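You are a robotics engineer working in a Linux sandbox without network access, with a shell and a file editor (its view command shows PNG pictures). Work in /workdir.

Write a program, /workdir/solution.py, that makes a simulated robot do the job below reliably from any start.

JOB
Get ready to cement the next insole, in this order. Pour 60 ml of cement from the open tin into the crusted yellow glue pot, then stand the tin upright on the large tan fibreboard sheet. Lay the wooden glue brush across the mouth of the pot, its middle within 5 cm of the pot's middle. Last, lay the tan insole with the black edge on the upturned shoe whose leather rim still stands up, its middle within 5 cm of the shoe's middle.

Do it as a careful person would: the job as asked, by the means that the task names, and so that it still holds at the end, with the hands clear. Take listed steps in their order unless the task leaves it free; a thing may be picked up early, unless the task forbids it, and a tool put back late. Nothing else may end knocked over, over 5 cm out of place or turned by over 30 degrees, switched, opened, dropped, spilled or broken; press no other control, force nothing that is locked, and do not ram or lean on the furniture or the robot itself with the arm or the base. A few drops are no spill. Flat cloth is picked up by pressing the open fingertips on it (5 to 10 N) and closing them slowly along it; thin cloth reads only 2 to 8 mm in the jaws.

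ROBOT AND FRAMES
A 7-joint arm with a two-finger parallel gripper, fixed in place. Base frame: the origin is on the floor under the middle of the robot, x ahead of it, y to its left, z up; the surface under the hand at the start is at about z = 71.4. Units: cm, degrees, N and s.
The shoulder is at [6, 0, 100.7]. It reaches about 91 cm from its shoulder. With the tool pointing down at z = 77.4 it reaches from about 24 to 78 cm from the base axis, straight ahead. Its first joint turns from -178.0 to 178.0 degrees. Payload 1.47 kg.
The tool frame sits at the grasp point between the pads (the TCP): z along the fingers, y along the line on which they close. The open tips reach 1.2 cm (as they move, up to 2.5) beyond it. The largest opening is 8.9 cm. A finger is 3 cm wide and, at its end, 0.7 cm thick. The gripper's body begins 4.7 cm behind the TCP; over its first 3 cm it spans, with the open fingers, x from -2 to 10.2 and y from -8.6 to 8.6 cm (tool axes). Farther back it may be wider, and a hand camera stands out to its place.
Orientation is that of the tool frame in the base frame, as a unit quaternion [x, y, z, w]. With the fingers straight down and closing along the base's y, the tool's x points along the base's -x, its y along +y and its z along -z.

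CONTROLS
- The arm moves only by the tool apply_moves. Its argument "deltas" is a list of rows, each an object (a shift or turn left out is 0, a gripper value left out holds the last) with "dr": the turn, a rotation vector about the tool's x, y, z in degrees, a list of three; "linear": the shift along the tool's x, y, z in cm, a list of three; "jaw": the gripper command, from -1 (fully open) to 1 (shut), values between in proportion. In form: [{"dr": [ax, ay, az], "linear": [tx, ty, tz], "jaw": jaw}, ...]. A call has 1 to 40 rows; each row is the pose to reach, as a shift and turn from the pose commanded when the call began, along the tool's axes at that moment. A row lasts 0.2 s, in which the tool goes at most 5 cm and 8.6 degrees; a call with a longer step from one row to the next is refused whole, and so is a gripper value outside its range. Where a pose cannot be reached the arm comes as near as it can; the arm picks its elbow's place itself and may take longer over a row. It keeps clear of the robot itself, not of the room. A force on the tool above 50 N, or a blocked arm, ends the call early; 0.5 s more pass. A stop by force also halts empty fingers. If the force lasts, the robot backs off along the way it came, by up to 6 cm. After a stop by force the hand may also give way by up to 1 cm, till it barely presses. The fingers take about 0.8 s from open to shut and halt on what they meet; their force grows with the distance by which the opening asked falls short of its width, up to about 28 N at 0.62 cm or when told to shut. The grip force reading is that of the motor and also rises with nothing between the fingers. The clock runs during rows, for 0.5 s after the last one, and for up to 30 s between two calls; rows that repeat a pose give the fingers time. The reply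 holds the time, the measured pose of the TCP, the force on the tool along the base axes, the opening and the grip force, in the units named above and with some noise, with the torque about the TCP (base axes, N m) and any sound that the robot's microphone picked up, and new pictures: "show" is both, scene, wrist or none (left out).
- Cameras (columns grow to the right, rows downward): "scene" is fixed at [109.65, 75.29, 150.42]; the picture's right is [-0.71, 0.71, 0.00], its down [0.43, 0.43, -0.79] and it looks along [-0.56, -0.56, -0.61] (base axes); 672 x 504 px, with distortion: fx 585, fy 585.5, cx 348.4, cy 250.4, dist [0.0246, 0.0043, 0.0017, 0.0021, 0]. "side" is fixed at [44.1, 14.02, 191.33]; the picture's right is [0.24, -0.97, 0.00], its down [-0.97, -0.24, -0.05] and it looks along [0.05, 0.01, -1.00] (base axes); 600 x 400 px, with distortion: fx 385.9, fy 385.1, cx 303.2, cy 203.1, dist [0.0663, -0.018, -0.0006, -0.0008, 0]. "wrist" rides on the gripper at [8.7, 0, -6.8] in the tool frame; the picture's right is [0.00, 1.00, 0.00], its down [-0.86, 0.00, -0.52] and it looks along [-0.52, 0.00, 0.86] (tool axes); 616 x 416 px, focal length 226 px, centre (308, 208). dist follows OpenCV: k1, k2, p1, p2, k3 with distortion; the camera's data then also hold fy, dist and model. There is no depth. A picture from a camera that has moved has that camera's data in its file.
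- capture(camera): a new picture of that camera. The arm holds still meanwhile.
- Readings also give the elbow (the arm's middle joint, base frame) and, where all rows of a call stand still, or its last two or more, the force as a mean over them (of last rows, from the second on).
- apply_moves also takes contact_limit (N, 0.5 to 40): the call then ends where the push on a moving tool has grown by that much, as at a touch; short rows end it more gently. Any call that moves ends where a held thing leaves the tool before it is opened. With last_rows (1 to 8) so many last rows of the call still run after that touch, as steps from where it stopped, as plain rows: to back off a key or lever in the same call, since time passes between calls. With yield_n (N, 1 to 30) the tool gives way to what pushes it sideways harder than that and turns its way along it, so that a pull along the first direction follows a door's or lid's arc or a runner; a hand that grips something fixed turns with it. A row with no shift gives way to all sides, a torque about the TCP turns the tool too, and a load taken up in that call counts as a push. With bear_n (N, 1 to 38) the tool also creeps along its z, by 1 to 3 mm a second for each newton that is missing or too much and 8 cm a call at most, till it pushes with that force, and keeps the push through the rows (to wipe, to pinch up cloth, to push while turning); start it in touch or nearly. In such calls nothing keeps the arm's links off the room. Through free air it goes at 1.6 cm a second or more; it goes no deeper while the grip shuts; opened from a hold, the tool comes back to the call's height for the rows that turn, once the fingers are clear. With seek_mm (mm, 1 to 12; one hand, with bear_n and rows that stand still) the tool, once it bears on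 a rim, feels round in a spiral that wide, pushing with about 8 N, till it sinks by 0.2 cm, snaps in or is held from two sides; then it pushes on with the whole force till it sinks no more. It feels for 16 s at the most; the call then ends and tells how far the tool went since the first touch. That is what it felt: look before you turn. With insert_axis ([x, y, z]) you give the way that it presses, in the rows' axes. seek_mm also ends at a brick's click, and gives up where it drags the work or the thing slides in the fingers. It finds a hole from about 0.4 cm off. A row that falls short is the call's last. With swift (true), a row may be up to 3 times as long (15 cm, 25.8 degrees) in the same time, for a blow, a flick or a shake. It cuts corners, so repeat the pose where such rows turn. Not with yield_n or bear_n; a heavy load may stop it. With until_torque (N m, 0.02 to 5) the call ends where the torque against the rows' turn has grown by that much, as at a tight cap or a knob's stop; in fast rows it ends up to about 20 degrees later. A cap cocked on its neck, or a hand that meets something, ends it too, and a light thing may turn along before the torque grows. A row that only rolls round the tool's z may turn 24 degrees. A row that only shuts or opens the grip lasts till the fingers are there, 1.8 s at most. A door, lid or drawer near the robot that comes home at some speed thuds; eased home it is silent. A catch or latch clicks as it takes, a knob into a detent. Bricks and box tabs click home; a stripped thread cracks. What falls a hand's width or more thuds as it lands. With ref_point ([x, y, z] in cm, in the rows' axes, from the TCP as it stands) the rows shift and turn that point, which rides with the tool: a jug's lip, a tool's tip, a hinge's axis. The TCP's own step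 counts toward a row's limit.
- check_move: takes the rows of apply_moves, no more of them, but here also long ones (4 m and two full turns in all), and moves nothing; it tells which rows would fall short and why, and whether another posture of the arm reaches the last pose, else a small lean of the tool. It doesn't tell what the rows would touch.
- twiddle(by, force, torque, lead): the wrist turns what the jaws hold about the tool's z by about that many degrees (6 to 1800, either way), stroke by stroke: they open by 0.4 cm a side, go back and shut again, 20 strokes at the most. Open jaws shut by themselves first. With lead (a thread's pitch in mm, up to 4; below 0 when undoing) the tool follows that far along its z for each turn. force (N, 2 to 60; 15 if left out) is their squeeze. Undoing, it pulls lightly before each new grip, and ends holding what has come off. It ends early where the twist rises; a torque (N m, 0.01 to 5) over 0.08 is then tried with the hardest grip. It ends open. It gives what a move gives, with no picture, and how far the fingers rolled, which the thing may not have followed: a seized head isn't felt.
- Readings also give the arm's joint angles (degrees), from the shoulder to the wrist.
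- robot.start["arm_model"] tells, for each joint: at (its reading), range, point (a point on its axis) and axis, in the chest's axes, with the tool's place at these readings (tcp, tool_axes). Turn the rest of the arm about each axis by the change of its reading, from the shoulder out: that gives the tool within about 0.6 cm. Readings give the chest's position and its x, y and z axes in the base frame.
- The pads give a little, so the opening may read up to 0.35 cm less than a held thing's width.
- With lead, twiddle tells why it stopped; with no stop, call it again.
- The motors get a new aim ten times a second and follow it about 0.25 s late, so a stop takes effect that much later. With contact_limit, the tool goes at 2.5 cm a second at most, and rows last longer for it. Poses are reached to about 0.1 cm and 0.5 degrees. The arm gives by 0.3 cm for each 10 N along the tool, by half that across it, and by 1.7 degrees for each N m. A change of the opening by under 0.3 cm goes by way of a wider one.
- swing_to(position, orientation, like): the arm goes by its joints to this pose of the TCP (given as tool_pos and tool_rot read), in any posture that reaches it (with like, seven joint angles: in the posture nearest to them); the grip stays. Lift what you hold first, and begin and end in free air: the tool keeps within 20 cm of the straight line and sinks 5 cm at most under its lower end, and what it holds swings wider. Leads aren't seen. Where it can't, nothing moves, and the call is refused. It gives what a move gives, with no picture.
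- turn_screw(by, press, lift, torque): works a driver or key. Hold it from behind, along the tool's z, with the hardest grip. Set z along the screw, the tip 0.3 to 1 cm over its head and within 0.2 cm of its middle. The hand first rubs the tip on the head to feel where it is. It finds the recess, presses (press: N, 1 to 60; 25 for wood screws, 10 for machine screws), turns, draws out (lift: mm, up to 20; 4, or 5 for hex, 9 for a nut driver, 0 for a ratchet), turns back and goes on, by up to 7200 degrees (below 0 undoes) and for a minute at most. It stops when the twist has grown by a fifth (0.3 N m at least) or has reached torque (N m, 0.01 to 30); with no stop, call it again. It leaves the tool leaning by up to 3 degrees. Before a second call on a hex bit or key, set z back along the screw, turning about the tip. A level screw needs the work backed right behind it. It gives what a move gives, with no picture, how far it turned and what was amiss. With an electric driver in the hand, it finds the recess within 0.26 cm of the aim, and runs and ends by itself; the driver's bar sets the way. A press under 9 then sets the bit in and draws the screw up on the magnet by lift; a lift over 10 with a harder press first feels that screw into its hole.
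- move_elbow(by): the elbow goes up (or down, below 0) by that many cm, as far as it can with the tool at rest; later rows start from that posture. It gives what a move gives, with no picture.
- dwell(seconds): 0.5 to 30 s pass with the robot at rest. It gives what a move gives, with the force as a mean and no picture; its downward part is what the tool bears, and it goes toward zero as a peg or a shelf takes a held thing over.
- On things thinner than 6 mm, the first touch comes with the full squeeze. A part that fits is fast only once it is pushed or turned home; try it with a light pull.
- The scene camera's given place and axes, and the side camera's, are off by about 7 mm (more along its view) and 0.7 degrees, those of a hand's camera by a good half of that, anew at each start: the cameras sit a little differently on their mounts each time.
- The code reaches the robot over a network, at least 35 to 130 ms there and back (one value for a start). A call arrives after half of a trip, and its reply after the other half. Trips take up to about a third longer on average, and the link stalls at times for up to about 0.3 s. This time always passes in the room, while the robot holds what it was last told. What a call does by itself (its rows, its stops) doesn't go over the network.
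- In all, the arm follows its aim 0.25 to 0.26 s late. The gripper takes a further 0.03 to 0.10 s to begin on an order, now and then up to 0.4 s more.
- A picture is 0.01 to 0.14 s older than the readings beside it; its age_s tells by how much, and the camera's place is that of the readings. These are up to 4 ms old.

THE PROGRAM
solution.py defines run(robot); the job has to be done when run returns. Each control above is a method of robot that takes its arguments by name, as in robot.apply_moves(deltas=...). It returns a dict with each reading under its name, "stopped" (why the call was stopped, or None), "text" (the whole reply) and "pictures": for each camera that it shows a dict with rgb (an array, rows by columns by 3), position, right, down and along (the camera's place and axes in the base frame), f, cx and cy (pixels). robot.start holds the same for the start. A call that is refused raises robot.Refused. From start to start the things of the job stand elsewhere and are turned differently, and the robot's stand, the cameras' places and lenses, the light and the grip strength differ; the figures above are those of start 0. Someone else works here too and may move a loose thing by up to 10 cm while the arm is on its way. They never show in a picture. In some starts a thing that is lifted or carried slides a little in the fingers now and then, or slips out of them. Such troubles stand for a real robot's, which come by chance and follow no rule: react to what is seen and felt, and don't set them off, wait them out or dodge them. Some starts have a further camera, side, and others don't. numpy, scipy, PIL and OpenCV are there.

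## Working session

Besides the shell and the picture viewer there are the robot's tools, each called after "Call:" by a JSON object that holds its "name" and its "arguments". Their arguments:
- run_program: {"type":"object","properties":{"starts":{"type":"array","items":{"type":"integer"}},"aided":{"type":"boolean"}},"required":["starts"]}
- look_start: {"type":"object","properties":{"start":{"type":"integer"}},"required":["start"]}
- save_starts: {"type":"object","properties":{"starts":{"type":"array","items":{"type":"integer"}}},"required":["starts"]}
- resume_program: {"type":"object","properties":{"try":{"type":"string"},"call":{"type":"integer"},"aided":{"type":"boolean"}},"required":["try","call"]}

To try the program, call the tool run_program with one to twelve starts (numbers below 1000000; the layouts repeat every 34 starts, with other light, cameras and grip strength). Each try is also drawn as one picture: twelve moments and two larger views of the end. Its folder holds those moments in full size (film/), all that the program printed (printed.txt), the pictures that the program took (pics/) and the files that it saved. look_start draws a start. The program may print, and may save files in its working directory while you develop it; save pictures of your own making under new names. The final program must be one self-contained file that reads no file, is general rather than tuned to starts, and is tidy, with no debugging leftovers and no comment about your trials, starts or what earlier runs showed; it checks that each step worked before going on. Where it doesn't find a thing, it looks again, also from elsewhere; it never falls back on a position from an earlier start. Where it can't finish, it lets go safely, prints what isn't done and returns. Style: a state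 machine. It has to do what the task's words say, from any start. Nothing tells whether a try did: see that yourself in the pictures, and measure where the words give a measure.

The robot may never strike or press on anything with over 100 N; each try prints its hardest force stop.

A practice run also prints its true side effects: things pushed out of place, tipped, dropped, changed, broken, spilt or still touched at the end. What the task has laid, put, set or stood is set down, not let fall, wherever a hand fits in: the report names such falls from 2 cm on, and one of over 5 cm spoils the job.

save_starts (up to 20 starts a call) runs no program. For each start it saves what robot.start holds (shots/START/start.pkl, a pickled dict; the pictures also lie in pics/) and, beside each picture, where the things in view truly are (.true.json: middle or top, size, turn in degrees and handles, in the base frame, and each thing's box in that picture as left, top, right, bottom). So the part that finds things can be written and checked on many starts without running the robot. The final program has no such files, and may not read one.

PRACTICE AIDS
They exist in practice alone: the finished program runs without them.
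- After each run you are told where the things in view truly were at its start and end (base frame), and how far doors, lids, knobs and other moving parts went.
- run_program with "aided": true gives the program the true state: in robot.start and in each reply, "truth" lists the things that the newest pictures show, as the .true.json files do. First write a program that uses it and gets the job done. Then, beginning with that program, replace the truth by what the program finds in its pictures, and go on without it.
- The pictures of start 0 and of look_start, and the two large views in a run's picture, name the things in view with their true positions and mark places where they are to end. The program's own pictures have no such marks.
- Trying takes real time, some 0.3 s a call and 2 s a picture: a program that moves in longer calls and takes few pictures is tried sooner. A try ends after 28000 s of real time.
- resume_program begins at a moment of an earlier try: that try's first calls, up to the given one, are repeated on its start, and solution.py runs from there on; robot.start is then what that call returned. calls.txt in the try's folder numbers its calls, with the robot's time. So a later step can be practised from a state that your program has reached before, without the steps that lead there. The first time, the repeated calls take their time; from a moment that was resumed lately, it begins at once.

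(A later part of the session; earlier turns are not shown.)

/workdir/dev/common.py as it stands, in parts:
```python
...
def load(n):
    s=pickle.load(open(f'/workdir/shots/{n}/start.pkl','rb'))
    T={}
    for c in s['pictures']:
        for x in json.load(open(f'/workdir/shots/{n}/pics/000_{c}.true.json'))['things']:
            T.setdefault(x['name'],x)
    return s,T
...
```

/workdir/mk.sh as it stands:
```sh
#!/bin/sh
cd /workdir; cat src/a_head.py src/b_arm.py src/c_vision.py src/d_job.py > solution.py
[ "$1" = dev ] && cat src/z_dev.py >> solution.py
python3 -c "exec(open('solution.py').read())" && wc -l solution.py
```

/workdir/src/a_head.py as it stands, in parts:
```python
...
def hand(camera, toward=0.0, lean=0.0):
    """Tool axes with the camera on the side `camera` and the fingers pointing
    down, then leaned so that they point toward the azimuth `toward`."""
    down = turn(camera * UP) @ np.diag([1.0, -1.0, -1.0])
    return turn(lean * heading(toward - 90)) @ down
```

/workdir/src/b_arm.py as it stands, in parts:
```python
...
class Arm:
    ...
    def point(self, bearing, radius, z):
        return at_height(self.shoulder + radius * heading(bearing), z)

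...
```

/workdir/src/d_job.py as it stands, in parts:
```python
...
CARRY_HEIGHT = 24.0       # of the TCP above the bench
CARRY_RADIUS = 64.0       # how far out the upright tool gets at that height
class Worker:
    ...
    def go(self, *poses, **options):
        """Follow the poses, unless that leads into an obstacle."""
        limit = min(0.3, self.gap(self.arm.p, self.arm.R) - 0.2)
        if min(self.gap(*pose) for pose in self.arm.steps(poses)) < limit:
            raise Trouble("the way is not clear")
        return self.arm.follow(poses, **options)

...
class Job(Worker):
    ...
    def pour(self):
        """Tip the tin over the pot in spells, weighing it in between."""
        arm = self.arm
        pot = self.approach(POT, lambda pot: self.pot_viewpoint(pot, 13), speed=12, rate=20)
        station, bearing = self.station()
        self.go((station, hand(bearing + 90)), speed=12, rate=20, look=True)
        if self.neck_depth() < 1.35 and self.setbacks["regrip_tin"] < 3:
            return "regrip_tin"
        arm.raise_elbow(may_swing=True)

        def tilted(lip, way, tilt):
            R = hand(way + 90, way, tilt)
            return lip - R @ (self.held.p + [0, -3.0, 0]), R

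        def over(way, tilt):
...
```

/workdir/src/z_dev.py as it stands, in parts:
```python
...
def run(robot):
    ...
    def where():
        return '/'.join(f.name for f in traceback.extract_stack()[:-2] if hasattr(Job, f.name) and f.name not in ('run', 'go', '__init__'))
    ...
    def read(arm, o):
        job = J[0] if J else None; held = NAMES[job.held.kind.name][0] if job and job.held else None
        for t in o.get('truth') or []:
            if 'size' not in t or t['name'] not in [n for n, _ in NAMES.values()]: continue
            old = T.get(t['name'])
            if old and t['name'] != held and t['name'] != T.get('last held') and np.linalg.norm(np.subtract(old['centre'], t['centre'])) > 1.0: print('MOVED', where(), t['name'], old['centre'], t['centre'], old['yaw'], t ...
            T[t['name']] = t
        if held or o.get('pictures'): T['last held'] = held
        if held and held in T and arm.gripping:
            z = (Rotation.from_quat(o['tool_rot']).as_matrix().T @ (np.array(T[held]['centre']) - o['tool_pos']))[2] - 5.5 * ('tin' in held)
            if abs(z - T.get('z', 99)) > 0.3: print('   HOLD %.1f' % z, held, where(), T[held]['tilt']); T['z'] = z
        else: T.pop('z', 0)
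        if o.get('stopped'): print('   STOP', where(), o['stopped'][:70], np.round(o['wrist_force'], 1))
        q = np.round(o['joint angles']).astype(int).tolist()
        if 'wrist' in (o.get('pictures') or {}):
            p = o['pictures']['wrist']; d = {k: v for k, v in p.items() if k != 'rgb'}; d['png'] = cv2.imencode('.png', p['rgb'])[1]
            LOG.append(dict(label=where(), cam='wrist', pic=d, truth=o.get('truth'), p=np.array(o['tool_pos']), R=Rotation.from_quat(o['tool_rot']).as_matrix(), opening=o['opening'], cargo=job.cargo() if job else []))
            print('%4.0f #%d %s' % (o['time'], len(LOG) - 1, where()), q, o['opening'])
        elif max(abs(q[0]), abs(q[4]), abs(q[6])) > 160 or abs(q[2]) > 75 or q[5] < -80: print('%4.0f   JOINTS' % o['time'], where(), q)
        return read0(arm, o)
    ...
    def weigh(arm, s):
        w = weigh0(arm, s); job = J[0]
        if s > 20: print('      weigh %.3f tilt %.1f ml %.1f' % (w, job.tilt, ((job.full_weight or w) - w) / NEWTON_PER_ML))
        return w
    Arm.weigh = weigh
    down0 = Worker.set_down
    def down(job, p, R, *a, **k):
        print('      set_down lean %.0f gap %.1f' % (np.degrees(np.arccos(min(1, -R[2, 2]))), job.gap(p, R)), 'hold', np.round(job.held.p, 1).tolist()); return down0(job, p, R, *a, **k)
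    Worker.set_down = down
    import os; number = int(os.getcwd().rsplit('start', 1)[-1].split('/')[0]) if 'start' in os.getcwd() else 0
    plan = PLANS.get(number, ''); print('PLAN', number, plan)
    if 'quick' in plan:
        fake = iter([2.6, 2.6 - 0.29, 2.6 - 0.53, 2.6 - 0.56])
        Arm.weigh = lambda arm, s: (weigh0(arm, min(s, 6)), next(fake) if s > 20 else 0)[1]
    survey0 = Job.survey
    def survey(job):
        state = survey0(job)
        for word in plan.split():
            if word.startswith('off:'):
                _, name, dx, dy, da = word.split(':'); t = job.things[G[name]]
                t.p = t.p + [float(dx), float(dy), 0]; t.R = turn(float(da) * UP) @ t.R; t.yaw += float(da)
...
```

```bash
cd /workdir; ./mk.sh dev; python3 - <<'E'
import numpy as np,glob
A=np.array([np.load(f) for f in sorted(glob.glob('runs/022_*/w.npy'))])
print(A.shape); print(A.mean(1).round(3)); print(A.std(1).round(3))
for n in (1,2,4,8,20):
    B=A.reshape(len(A),-1,n,3).mean(2); print(n,'allan',np.sqrt(0.5*(np.diff(B,axis=1)**2).mean((0,1))).round(4), 'white would be',round(A.std(1).mean()/np.sqrt(n),4))
print(A[0,:,2])
E
```

```text
1140 solution.py
(4, 40, 3)
[[ 0.006 -0.003 -0.006]
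 [ 0.001  0.002  0.006]
 [ 0.002  0.004 -0.006]
 [-0.002  0.005 -0.007]]
[[0.027 0.029 0.029]
 [0.027 0.025 0.031]
 [0.028 0.032 0.029]
 [0.023 0.026 0.026]]
1 allan [0.0284 0.0277 0.0292] white would be 0.0277
2 allan [0.0169 0.0182 0.019 ] white would be 0.0196
4 allan [0.0121 0.0136 0.0167] white would be 0.0138
8 allan [0.0086 0.0121 0.0117] white would be 0.0098
20 allan [0.0067 0.007  0.0073] white would be 0.0062
[ 0.02 -0.03 -0.03  0.   -0.04 -0.02 -0.01  0.   -0.01  0.   -0.02  0.02
  0.03 -0.04  0.05  0.04 -0.01  0.03 -0.01 -0.02  0.03  0.01  0.01 -0.02
 -0.03  0.02  0.    0.   -0.05  0.04 -0.02 -0.03 -0.05 -0.06 -0.04  0.02
 -0.06  0.03  0.02 -0.02]
```

```bash
cd /workdir; python3 - <<'E'
def sub(f,a,b):
    s=open(f).read(); assert s.count(a)==1,(f,a,s.count(a)); open(f,'w').write(s.replace(a,b))
j='src/d_job.py'; z='src/z_dev.py'
sub(j,'''        station, bearing = self.station()
        self.go((station, hand(bearing + 90)), speed=12, rate=20, look=True)
''','''        _, bearing = self.station()
        # Tilting far out keeps the upper arm off the vertical, where the elbow would swing round.
        station = arm.point(bearing, CARRY_RADIUS, self.bench + CARRY_HEIGHT)
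        self.go((station, hand(bearing + 90)), speed=12, rate=20, look=True)
''')
sub(z,'''        if s > 20: print('      weigh %.3f''','''        print('      lean %.2f for %s s, wanted %.2f' % (np.degrees(np.arccos(-arm.R[2, 2])), s, job.tilt), np.round(arm.reply['joint angles']).tolist())
        if s > 20: print('      weigh %.3f''')
sub(z,'[2.6, 2.6 - 0.29, 2.6 - 0.53, 2.6 - 0.56]','[2.6, 2.6 - 0.29, 2.6 - 0.44, 2.6 - 0.49, 2.6 - 0.53]')
sub(z," 205:"," 238: 'quick until:take_brush', 247: 'quick until:take_brush', 260: 'quick until:take_brush', 267: 'quick until:take_brush',\n 205:")
sub(z,"""        elif max(abs(q[0])""","""        elif 'pour' in where() and 'weigh' not in str(traceback.extract_stack()[-3:]): print('%4.0f   q' % o['time'], where(), q)
        elif max(abs(q[0])""")
E
./mk.sh dev
```

```text
1145 solution.py
```

Call:
{"name": "run_program", "arguments": {"starts": [204,238,247,260,267], "aided": true}}

```text
start 204: the program ran to its end; ended at 379 s after 106 calls; force stops 0; side effects: none; picture: runs/023_start204/film.png
truly, at the start (base frame, cm): cement tin middle [45.3, -17.8, 77.5], turned 23.0 degrees; yellow glue pot middle [47.4, 38.3, 75.3], turned -120.0 degrees; tan fibreboard sheet middle [49.5, 55.6, 72.1], turned -90.0 degrees; glue brush middle [40.9, 4.4, 72.4], turned -90.0 degrees; leather-backed tan insole middle [56.6, 10.0, 75.3], turned -75.0 degrees; cemented black shoe middle [80.0, -7.0, 78.4], turned 90.0 degrees; fibreboard chip middle [48.1, -6.6, 72.1], turned -90.0 degrees; left stove knob middle [15.7, -33.9, 81.5], turned to 0.0 degrees (shut 0.0, open 150.0); lasting pincers middle [59.7, -11.9, 72.7], turned 82.0 degrees; fibreboard sliver middle [51.7, -0.1, 72.1], turned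 -90.0 degrees; lasting pincers handle middle [61.1, -10.6, 72.6], turned to 3.9 degrees (shut 0.0, open 32.0)
truly, at the end (base frame, cm): cement tin middle [49.6, 55.5, 77.7], turned -81.0 degrees; yellow glue pot middle [47.4, 38.3, 75.3], turned -120.0 degrees; tan fibreboard sheet middle [49.5, 55.6, 72.1], turned -90.0 degrees; glue brush middle [40.9, 4.4, 72.4], turned -90.0 degrees; leather-backed tan insole middle [56.6, 10.0, 75.3], turned -75.0 degrees; cemented black shoe middle [80.0, -7.0, 78.4], turned 90.0 degrees; clear plastic bag middle [53.8, 32.3, 73.2]; black leather quarter middle [65.6, 50.5, 72.1], turned -90.0 degrees; taupe leather offcut middle [63.0, 37.6, 72.2], turned -90.0 degrees; cream foam sock liner middle [62.0, 61.8, 72.2], turned -43.0 degrees; blue lighter middle [46.8, 26.5, 72.5], turned -70.0 degrees; black shoe upper middle [67.7, 52.0, 75.6], turned -52.0 degrees; pink foam offcut middle [66.6, 37.7, 72.1], turned -90.0 degrees; lighter button middle [47.4, 23.1, 72.6], slid to -0.0 (shut 0.0, open 0.4); grey leather offcut middle [71.4, 41.2, 72.1], turned -90.0 degrees; small tack box middle [37.6, 58.1, 60.2], turned -128.0 degrees
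truly, parts that move: left stove knob turns from 0 (shut) to 150 (open) degrees: 0 at the start, 0 to 0 on the way, 0 at the end; lasting pincers handle turns from 0 (shut) to 32 (open) degrees: 3.9 at the start, 3.9 to 3.9 on the way, 3.9 at the end; lighter button slides from 0 (shut) to 4 (open) mm: -0 at the start, -0 to -0 on the way, -0 at the end; cemented shoe right side margin turns from 0 (shut) to 72 (open) degrees: 72 at the start, 72 to 72 on the way, 72 at the end; cemented shoe right toe margin turns from 0 (shut) to 72 (open) degrees: 72 at the start, 72 to 72 on the way, 72 at the end; tack pulling nippers handle turns from 0 (shut) to 32 (open) degrees: 4 at the start, 4 to 4 on the way, 4 at the end; cemented shoe right quarter margin turns from 0 (shut) to 72 (open) degrees: 72 at the start, 72 to 72 on the way, 72 at the end; cemented shoe right heel corner margin turns from 0 (shut) to 72 (open) degrees: 72 at the start, 72 to 72 on the way, 72 at the end

start 238: the program ran to its end; ended at 232 s after 57 calls; force stops 0; side effects: none; picture: runs/023_start238/film.png
truly, at the start (base frame, cm): cement tin middle [45.3, -17.8, 77.5], turned 23.0 degrees; yellow glue pot middle [47.5, 38.3, 75.3], turned -120.0 degrees; tan fibreboard sheet middle [49.5, 55.6, 72.1], turned -90.0 degrees; glue brush middle [40.9, 4.4, 72.4], turned -90.0 degrees; leather-backed tan insole middle [56.6, 10.0, 75.3], turned -75.0 degrees; cemented black shoe middle [80.0, -7.0, 78.4], turned 90.0 degrees; red wire end middle [43.5, 31.1, 72.1], turned -90.0 degrees; blue lighter middle [46.8, 26.5, 72.5], turned -70.0 degrees; clear plastic bag middle [53.9, 32.2, 73.2]; lighter button middle [47.4, 23.1, 72.6], slid to -0.0 (shut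 0.0, open 0.4)
truly, at the end (base frame, cm): cement tin middle [49.5, 55.5, 77.7], turned -83.0 degrees; yellow glue pot middle [47.5, 38.3, 75.3], turned -120.0 degrees; tan fibreboard sheet middle [49.5, 55.6, 72.1], turned -90.0 degrees; glue brush middle [40.9, 4.4, 72.4], turned -90.0 degrees; leather-backed tan insole middle [56.6, 10.0, 75.3], turned -75.0 degrees; cemented black shoe middle [80.0, -7.0, 78.4], turned 90.0 degrees; clear plastic bag middle [53.9, 32.2, 73.2]; red wire end middle [43.5, 31.1, 72.1], turned -90.0 degrees; black leather quarter middle [65.7, 50.5, 72.1], turned -90.0 degrees; taupe leather offcut middle [63.0, 37.6, 72.2], turned -90.0 degrees; blue lighter middle [46.8, 26.5, 72.5], turned -70.0 degrees; cream foam sock liner middle [62.1, 61.8, 72.2], turned -43.0 degrees; black shoe upper middle [67.8, 52.0, 75.6], turned -52.0 degrees; pink foam offcut middle [66.6, 37.7, 72.1], turned -90.0 degrees; grey leather offcut middle [71.4, 41.1, 72.1], turned -90.0 degrees; small tack box middle [37.7, 58.1, 60.2], turned -128.0 degrees
truly, parts that move: lighter button slides from 0 (shut) to 4 (open) mm: -0 at the start, -0 to -0 on the way, -0 at the end; lasting pincers handle turns from 0 (shut) to 32 (open) degrees: 3.9 at the start, 3.9 to 3.9 on the way, 3.9 at the end; cemented shoe right side margin turns from 0 (shut) to 72 (open) degrees: 72 at the start, 72 to 72 on the way, 72 at the end; cemented shoe right waist margin turns from 0 (shut) to 72 (open) degrees: 72 at the start, 72 to 72 on the way, 72 at the end; left stove knob turns from 0 (shut) to 150 (open) degrees: 0 at the start, 0 to 0 on the way, 0 at the end; tack pulling nippers handle turns from 0 (shut) to 32 (open) degrees: 4 at the start, 4 to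 4 on the way, 4 at the end; cemented shoe right heel corner margin turns from 0 (shut) to 72 (open) degrees: 72 at the start, 72 to 72 on the way, 72 at the end; cemented shoe right quarter margin turns from 0 (shut) to 72 (open) degrees: 72 at the start, 72 to 72 on the way, 72 at the end

start 247: the program ran to its end; ended at 232 s after 56 calls; force stops 0; side effects: none; picture: runs/023_start247/film.png
truly, at the start (base frame, cm): cement tin middle [54.3, 9.1, 77.5], turned 10.0 degrees; yellow glue pot middle [13.5, 53.5, 75.3], turned -75.0 degrees; tan fibreboard sheet middle [2.7, 67.3, 72.1], turned -45.0 degrees; glue brush middle [32.9, 24.9, 72.4], turned -45.0 degrees; leather-backed tan insole middle [40.0, 40.1, 75.3], turned -30.0 degrees; cemented black shoe middle [68.5, 44.6, 78.4], turned 135.0 degrees; red wire end middle [15.8, 45.7, 72.1], turned -45.0 degrees; blue lighter middle [21.4, 44.8, 72.5], turned -25.0 degrees; lighter button middle [24.2, 42.8, 72.6], slid to -0.0 (shut 0.0, open 0.4); clear plastic bag middle [22.3, 53.8, 73.2]; bent red copper wire middle [28.9, 42.4, 72.3], turned -44.0 degrees; curved fibreboard strip middle [31.7, 32.3, 72.2], turned -45.0 degrees
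truly, at the end (base frame, cm): cement tin middle [2.9, 67.0, 77.7], turned -88.0 degrees; yellow glue pot middle [13.5, 53.5, 75.3], turned -75.0 degrees; tan fibreboard sheet middle [2.7, 67.3, 72.1], turned -45.0 degrees; glue brush middle [32.9, 24.9, 72.4], turned -45.0 degrees; leather-backed tan insole middle [40.0, 40.1, 75.3], turned -30.0 degrees; cemented black shoe middle [68.5, 44.6, 78.4], turned 135.0 degrees; clear plastic bag middle [22.3, 53.8, 73.2]; red wire end middle [15.8, 45.7, 72.1], turned -45.0 degrees; black leather quarter middle [17.7, 75.1, 72.1], turned -45.0 degrees; taupe leather offcut middle [25.0, 64.1, 72.2], turned -45.0 degrees; blue lighter middle [21.4, 44.8, 72.5], turned -25.0 degrees; cream foam sock liner middle [7.2, 80.5, 72.2], turned 2.0 degrees; black shoe upper middle [18.2, 77.6, 75.6], turned -7.0 degrees; pink foam offcut middle [27.5, 66.7, 72.1], turned -45.0 degrees; lighter button middle [24.2, 42.8, 72.6], slid to -0.0 (shut 0.0, open 0.4); small tack box middle [-7.5, 60.7, 60.2], turned -83.0 degrees
truly, parts that move: lighter button slides from 0 (shut) to 4 (open) mm: -0 at the start, -0 to -0 on the way, -0 at the end; lasting pincers handle turns from 0 (shut) to 32 (open) degrees: 3.9 at the start, 3.9 to 3.9 on the way, 3.9 at the end; cemented shoe right side margin turns from 0 (shut) to 72 (open) degrees: 72 at the start, 72 to 72 on the way, 72 at the end; left stove knob turns from 0 (shut) to 150 (open) degrees: 0 at the start, 0 to 0 on the way, 0 at the end; tack pulling nippers handle turns from 0 (shut) to 32 (open) degrees: 4 at the start, 4 to 4 on the way, 4 at the end; cemented shoe right heel corner margin turns from 0 (shut) to 72 (open) degrees: 72 at the start, 72 to 72 on the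 way, 72 at the end; cemented shoe right quarter margin turns from 0 (shut) to 72 (open) degrees: 72 at the start, 72 to 72 on the way, 72 at the end

start 260: the program ran to its end; ended at 234 s after 60 calls; force stops 0; side effects: none; picture: runs/023_start260/film.png
truly, at the start (base frame, cm): cement tin middle [43.6, -15.4, 77.6], turned 95.0 degrees; yellow glue pot middle [47.5, 38.3, 75.3], turned -120.0 degrees; tan fibreboard sheet middle [49.5, 55.6, 72.1], turned -90.0 degrees; glue brush middle [40.9, 4.4, 72.4], turned -90.0 degrees; leather-backed tan insole middle [56.6, 10.0, 75.3], turned -75.0 degrees; cemented black shoe middle [80.0, -7.0, 78.4], turned 90.0 degrees; curved fibreboard strip middle [45.3, 10.4, 72.2], turned -90.0 degrees; bent red copper wire middle [50.4, 19.5, 72.3], turned -89.0 degrees; black 28 cm right-foot rubber sole middle [60.5, 15.2, 74.6], turned -36.0 degrees; lighter button middle [47.4, 23.1, 72.6], slid to -0.0 (shut 0.0, open 0.4); plain tan insole middle [57.9, 10.6, 74.3], turned -102.0 degrees; blue lighter middle [46.8, 26.5, 72.5], turned -70.0 degrees; packet of tacks middle [53.8, 7.0, 72.3], turned -62.0 degrees; wide fibreboard strip middle [55.3, 11.7, 72.1], turned -90.0 degrees; black 28 cm right-foot rubber sole middle [61.6, 17.5, 73.0], turned -34.0 degrees; red wire end middle [43.5, 31.1, 72.1], turned -90.0 degrees
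truly, at the end (base frame, cm): cement tin middle [49.4, 55.4, 77.7], turned -14.0 degrees; yellow glue pot middle [47.5, 38.3, 75.3], turned -120.0 degrees; tan fibreboard sheet middle [49.5, 55.6, 72.1], turned -90.0 degrees; glue brush middle [40.9, 4.4, 72.4], turned -90.0 degrees; leather-backed tan insole middle [56.6, 10.0, 75.3], turned -75.0 degrees; cemented black shoe middle [80.0, -7.0, 78.4], turned 90.0 degrees; clear plastic bag middle [53.9, 32.2, 73.2]; red wire end middle [43.5, 31.1, 72.1], turned -90.0 degrees; black leather quarter middle [65.7, 50.5, 72.1], turned -90.0 degrees; taupe leather offcut middle [63.0, 37.6, 72.2], turned -90.0 degrees; blue lighter middle [46.8, 26.5, 72.5], turned -70.0 degrees; cream foam sock liner middle [62.1, 61.8, 72.2], turned -43.0 degrees; black shoe upper middle [67.8, 52.0, 75.6], turned -52.0 degrees; pink foam offcut middle [66.6, 37.7, 72.1], turned -90.0 degrees; lighter button middle [47.4, 23.1, 72.6], slid to -0.0 (shut 0.0, open 0.4); grey leather offcut middle [71.4, 41.1, 72.1], turned -90.0 degrees
truly, parts that move: lighter button slides from 0 (shut) to 4 (open) mm: -0 at the start, -0 to -0 on the way, -0 at the end; cemented shoe right side margin turns from 0 (shut) to 72 (open) degrees: 72 at the start, 72 to 72 on the way, 72 at the end; lasting pincers handle turns from 0 (shut) to 32 (open) degrees: 3.9 at the start, 3.9 to 3.9 on the way, 3.9 at the end; left stove knob turns from 0 (shut) to 150 (open) degrees: 0 at the start, 0 to 0 on the way, 0 at the end; tack pulling nippers handle turns from 0 (shut) to 32 (open) degrees: 4 at the start, 4 to 4 on the way, 4 at the end; cemented shoe right quarter margin turns from 0 (shut) to 72 (open) degrees: 72 at the start, 72 to 72 on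 the way, 72 at the end; cemented shoe right heel corner margin turns from 0 (shut) to 72 (open) degrees: 72 at the start, 72 to 72 on the way, 72 at the end; cemented shoe right waist margin turns from 0 (shut) to 72 (open) degrees: 72 at the start, 72 to 72 on the way, 72 at the end

start 267: the program ran to its end; ended at 230 s after 57 calls; force stops 0; side effects: none; picture: runs/023_start267/film.png
truly, at the start (base frame, cm): cement tin middle [46.0, -3.2, 77.5], turned -83.0 degrees; yellow glue pot middle [47.4, 48.3, 75.3], turned -120.0 degrees; tan fibreboard sheet middle [49.5, 65.6, 72.1], turned -90.0 degrees; glue brush middle [40.9, 14.4, 72.4], turned -90.0 degrees; leather-backed tan insole middle [56.6, 20.0, 75.3], turned -75.0 degrees; cemented black shoe middle [80.0, 3.0, 78.4], turned 90.0 degrees; blue lighter middle [46.8, 36.5, 72.5], turned -70.0 degrees; lighter button middle [47.4, 33.1, 72.6], slid to -0.0 (shut 0.0, open 0.4); red wire end middle [43.5, 41.1, 72.1], turned -90.0 degrees; bent red copper wire middle [50.4, 29.5, 72.3], turned -89.0 degrees; clear plastic bag middle [53.8, 42.3, 73.2]; curved fibreboard strip middle [45.3, 20.4, 72.2], turned -90.0 degrees; black 28 cm right-foot rubber sole middle [60.5, 25.2, 74.6], turned -36.0 degrees; black 28 cm right-foot rubber sole middle [61.6, 27.5, 73.0], turned -34.0 degrees; plain tan insole middle [57.9, 20.7, 74.3], turned -102.0 degrees; wide fibreboard strip middle [55.3, 21.8, 72.1], turned -90.0 degrees
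truly, at the end (base frame, cm): cement tin middle [47.8, 63.0, 77.7], turned 157.0 degrees; yellow glue pot middle [47.4, 48.3, 75.3], turned -120.0 degrees; tan fibreboard sheet middle [49.5, 65.6, 72.1], turned -90.0 degrees; glue brush middle [40.9, 14.4, 72.4], turned -90.0 degrees; leather-backed tan insole middle [56.6, 20.0, 75.3], turned -75.0 degrees; cemented black shoe middle [80.0, 3.0, 78.4], turned 90.0 degrees; red wire end middle [43.5, 41.1, 72.1], turned -90.0 degrees; clear plastic bag middle [53.8, 42.3, 73.2]; blue lighter middle [46.8, 36.5, 72.5], turned -70.0 degrees; taupe leather offcut middle [63.0, 47.6, 72.2], turned -90.0 degrees; lighter button middle [47.4, 33.1, 72.6], slid to -0.0 (shut 0.0, open 0.4); black leather quarter middle [65.6, 60.5, 72.1], turned -90.0 degrees; black shoe upper middle [67.7, 62.0, 75.6], turned -52.0 degrees; pink foam offcut middle [66.6, 47.7, 72.1], turned -90.0 degrees; cream foam sock liner middle [62.0, 71.8, 72.2], turned -43.0 degrees; bent red copper wire middle [50.4, 29.5, 72.3], turned -89.0 degrees
truly, parts that move: lighter button slides from 0 (shut) to 4 (open) mm: -0 at the start, -0 to -0 on the way, -0 at the end; cemented shoe right side margin turns from 0 (shut) to 72 (open) degrees: 72 at the start, 72 to 72 on the way, 72 at the end; lasting pincers handle turns from 0 (shut) to 32 (open) degrees: 3.9 at the start, 3.9 to 3.9 on the way, 3.9 at the end; cemented shoe right toe margin turns from 0 (shut) to 72 (open) degrees: 72 at the start, 72 to 72 on the way, 72 at the end; cemented shoe right quarter margin turns from 0 (shut) to 72 (open) degrees: 72 at the start, 72 to 72 on the way, 72 at the end; cemented shoe right waist margin turns from 0 (shut) to 72 (open) degrees: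 72 at the start, 72 to 72 on the way, 72 at the end; tack pulling nippers handle turns from 0 (shut) to 32 (open) degrees: 4 at the start, 4 to 4 on the way, 4 at the end; left stove knob turns from 0 (shut) to 150 (open) degrees: 0 at the start, 0 to 0 on the way, 0 at the end
```

```bash
cd /workdir; for d in runs/023_*; do echo == $d; grep -E "lean .* for 6|: " $d/log.txt | cut -c1-110; grep -E " pour \[" $d/log.txt | sed 's/.*\[/[/; s/\].*/]/; s/ //g' | uniq | (head -7; echo ..; tail -3) | tr '\n' ' '; echo; done; grep -E "lean|pour" runs/023_start238/log.txt | cut -c1-100
```

```text
== runs/023_start204
take_tin: it slipped out of the fingers
   STOP regrip_tin/put_back/set_down stopped in row 11: the force on the tool changed by as much as was ask [ 
regrip_tin: the tin had slid down in the fingers
   STOP regrip_tin/put_back/set_down stopped in row 11: the force on the tool changed by as much as was ask [ 
regrip_tin: the tin had slid down in the fingers
   STOP stand_tin/set_down stopped in row 11: the force on the tool changed by as much as was ask [-1.  -0.1 -
[33,39,34,68,-21,78,-79] [34,39,31,68,-20,78,-80] [39,38,23,68,-14,77,-83] [88,18,-41,132,-18,-33,-67] [67,14,-14,133,-5,-32,-83] [38,25,-13,132,-55,-54,-66] [38,26,-13,132,-56,-54,-66] .. 
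== runs/023_start238
   STOP stand_tin/set_down stopped in row 10: the force on the tool changed by as much as was ask [-0.4 -0.8 -
[56,36,-3,68,2,77,-91] [45,15,11,134,4,-33,-95] [14,26,13,133,-54,-47,-75] [14,26,13,133,-55,-46,-74] [13,33,12,128,-56,-48,-76] [12,46,12,128,-51,-68,-90] [13,33,12,128,-57,-48,-76] .. 
== runs/023_start247
   STOP stand_tin/set_down stopped in row 12: the force on the tool changed by as much as was ask [ 0.   0.1 -
[89,35,8,69,-4,76,-88] [104,14,-13,133,-6,-32,-83] [75,23,-12,136,-58,-56,-67] [75,24,-12,135,-58,-56,-67] [72,31,-12,130,-60,-59,-68] [69,44,-9,129,-51,-79,-80] [71,31,-11,130,-60,-58,-68] .. 
== runs/023_start260
   STOP stand_tin/set_down stopped in row 11: the force on the tool changed by as much as was ask [ 0.3  0.4 -
[43,37,17,68,-10,77,-84] [77,16,-27,133,-11,-33,-76] [48,27,-24,131,-56,-57,-62] [24,25,2,133,-56,-50,-70] [23,32,1,128,-57,-52,-72] [21,44,2,127,-50,-72,-84] [22,32,1,127,-57,-52,-71] .. 
== runs/023_start267
   STOP stand_tin/set_down stopped in row 12: the force on the tool changed by as much as was ask [-0.1 -0.4 -
[55,35,6,69,-4,76,-88] [68,15,-10,133,-3,-33,-85] [41,33,-3,119,-47,-44,-66] [40,32,-3,118,-49,-43,-65] [38,39,-3,114,-50,-46,-66] [37,49,-3,114,-39,-66,-78] [38,39,-3,114,-50,-46,-66] .. 
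  77 #11 pour/approach/travel [49, -6, -4, 125, 0, 61, -88] 0.73
  81 #12 pour [56, 36, -3, 68, 2, 77, -91] 0.73
  87   q pour [45, 15, 11, 134, 4, -33, -95]
  90   q pour [14, 26, 13, 133, -54, -47, -75]
  92 #13 pour [14, 26, 13, 133, -55, -46, -74] 0.73
  94 #14 pour [13, 33, 12, 128, -56, -48, -76] 0.73
 105   q pour [12, 46, 12, 128, -51, -68, -90]
 114   q pour [13, 33, 12, 128, -57, -48, -76]
 125 #15 pour [13, 33, 12, 128, -57, -48, -76] 0.73
 129   q pour [12, 48, 12, 126, -51, -70, -91]
 138   q pour [13, 33, 12, 128, -57, -48, -76]
 149 #16 pour [13, 33, 12, 128, -57, -48, -76] 0.73
 153   q pour [12, 49, 12, 126, -51, -72, -92]
 163   q pour [13, 33, 12, 128, -57, -48, -76]
 174 #17 pour [13, 33, 12, 128, -57, -48, -76] 0.73
 178   q pour [12, 49, 12, 126, -50, -73, -92]
 188   q pour [13, 33, 12, 128, -57, -48, -76]
 200   q pour [45, 15, 11, 133, 3, -33, -94]
 205   q pour [62, 43, -13, 59, 9, 79, -94]
      set_down lean 0 gap 6.3 hold [0.0, -2.4, 0.6]
Done; about 60 ml were poured.
```

```bash
cd /workdir; grep -n "Arm.weigh" src/z_dev.py; python3 - <<'E'
import pickle,numpy as np,glob
for d in sorted(glob.glob('runs/023_*')+glob.glob('runs/021_start13*')):
    L=pickle.load(open(d+'/log.pkl','rb'))
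    print(d,[round(float(np.degrees(np.arccos(-e['R'][2,2]))),2) for e in L if e['label']=='pour'])
E
grep -E "refine tin|depth" runs/023_start238/log.txt | tr '\n' ' '; grep -E " pour \[" runs/023_start204/log.txt | sed 's/.*\[/[/; s/\].*/]/; s/ //g' | uniq | tr '\n' ' '
```

```text
55:    weigh0 = Arm.weigh
61:    Arm.weigh = weigh
70:        Arm.weigh = lambda arm, s: (weigh0(arm, min(s, 6)), next(fake) if s > 20 else 0)[1]
runs/021_start130 [0.32, 64.83, 65.2, 65.14, 65.13]
runs/021_start131 [0.16, 65.1, 65.12, 64.88, 65.06]
runs/021_start132 [0.26, 65.16, 65.01, 64.99]
runs/021_start133 [0.11, 65.31, 64.94, 65.03, 65.01]
runs/021_start134 [0.11, 64.97, 64.97, 64.94]
runs/023_start204 [0.26, 0.16, 65.07, 65.07, 64.81, 0.26, 65.14, 64.92, 65.04, 64.95]
runs/023_start238 [0.36, 64.92, 64.99, 65.08, 65.03, 65.02]
runs/023_start247 [0.11, 65.27, 64.96, 65.02, 65.02, 65.22]
runs/023_start260 [0.11, 64.99, 64.99, 65.04, 65.0, 65.05]
runs/023_start267 [0.16, 64.93, 65.12, 64.94, 64.9, 65.02]
      refine tin fit 0.51 err [-0.0, -0.1, -0.1] yaw 0       refine tin fit 0.52 err [0.1, 0.1, 0.0] yaw 0       depth 1.87       refine tin fit 0.42 err [0.1, 0.0, 0.2] yaw 0       refine tin fit 0.41 err [0.0, -0.0, 0.3] yaw 0       depth 1.98       refine tin fit 0.41 err [-0.0, -0.0, 0.3] yaw 0       depth 1.97       refine tin fit 0.42 err [0.0, 0.1, 0.3] yaw 0       depth 1.98       refine tin fit 0.41 err [-0.1, 0.0, 0.3] yaw 0       depth 2.03       refine tin fit 0.45 err [-0.1, -0.2, 0.1] yaw 0 [33,39,34,68,-21,78,-79] [34,39,31,68,-20,78,-80] [39,38,23,68,-14,77,-83] [88,18,-41,132,-18,-33,-67] [67,14,-14,133,-5,-32,-83] [38,25,-13,132,-55,-54,-66] [38,26,-13,132,-56,-54,-66] [35,33,-13,126,-57,-57,-66] [32,45,-9,126,-47,-77,-79] [34,33,-12,126,-57,-57,-66] [64,15,-12,133,-4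,-33,-84] [50,43,7,58,-5,78,-88] [46,36,13,69,-8,76,-86] [70,15,-19,133,-8,-33,-80] [70,15,-19,134,-8,-33,-80] [42,26,-17,132,-56,-55,-64] [41,26,-17,132,-56,-56,-64] [40,34,-18,126,-56,-59,-64] [35,48,-13,124,-45,-83,-78] [39,34,-17,126,-57,-59,-64] [39,34,-17,126,-56,-59,-64] [36,49,-13,124,-45,-84,-78] [39,34,-18,126,-56,-60,-64] [40,34,-18,126,-56,-59,-64] [35,50,-12,124,-45,-84,-78] [38,34,-17,126,-56,-59,-65] [68,15,-17,133,-7,-33,-81] [44,44,19,59,-13,79,-84] 
```

```bash
cd /workdir; python3 - <<'E'
z='src/z_dev.py'; s=open(z).read()
s=s.replace("""        elif 'pour' in where() and 'weigh' not in str(traceback.extract_stack()[-3:]): print('%4.0f   q' % o['time'], where(), q)\n""","")
s=s.replace("wanted %.2f' % (np.degrees(np.arccos(-arm.R[2, 2])), s, job.tilt)","wanted %.2f t %.1f' % (np.degrees(np.arccos(-arm.R[2, 2])), s, job.tilt, arm.reply['time'])")
open(z,'w').write(s)
E
./mk.sh dev
```

```text
1144 solution.py
```

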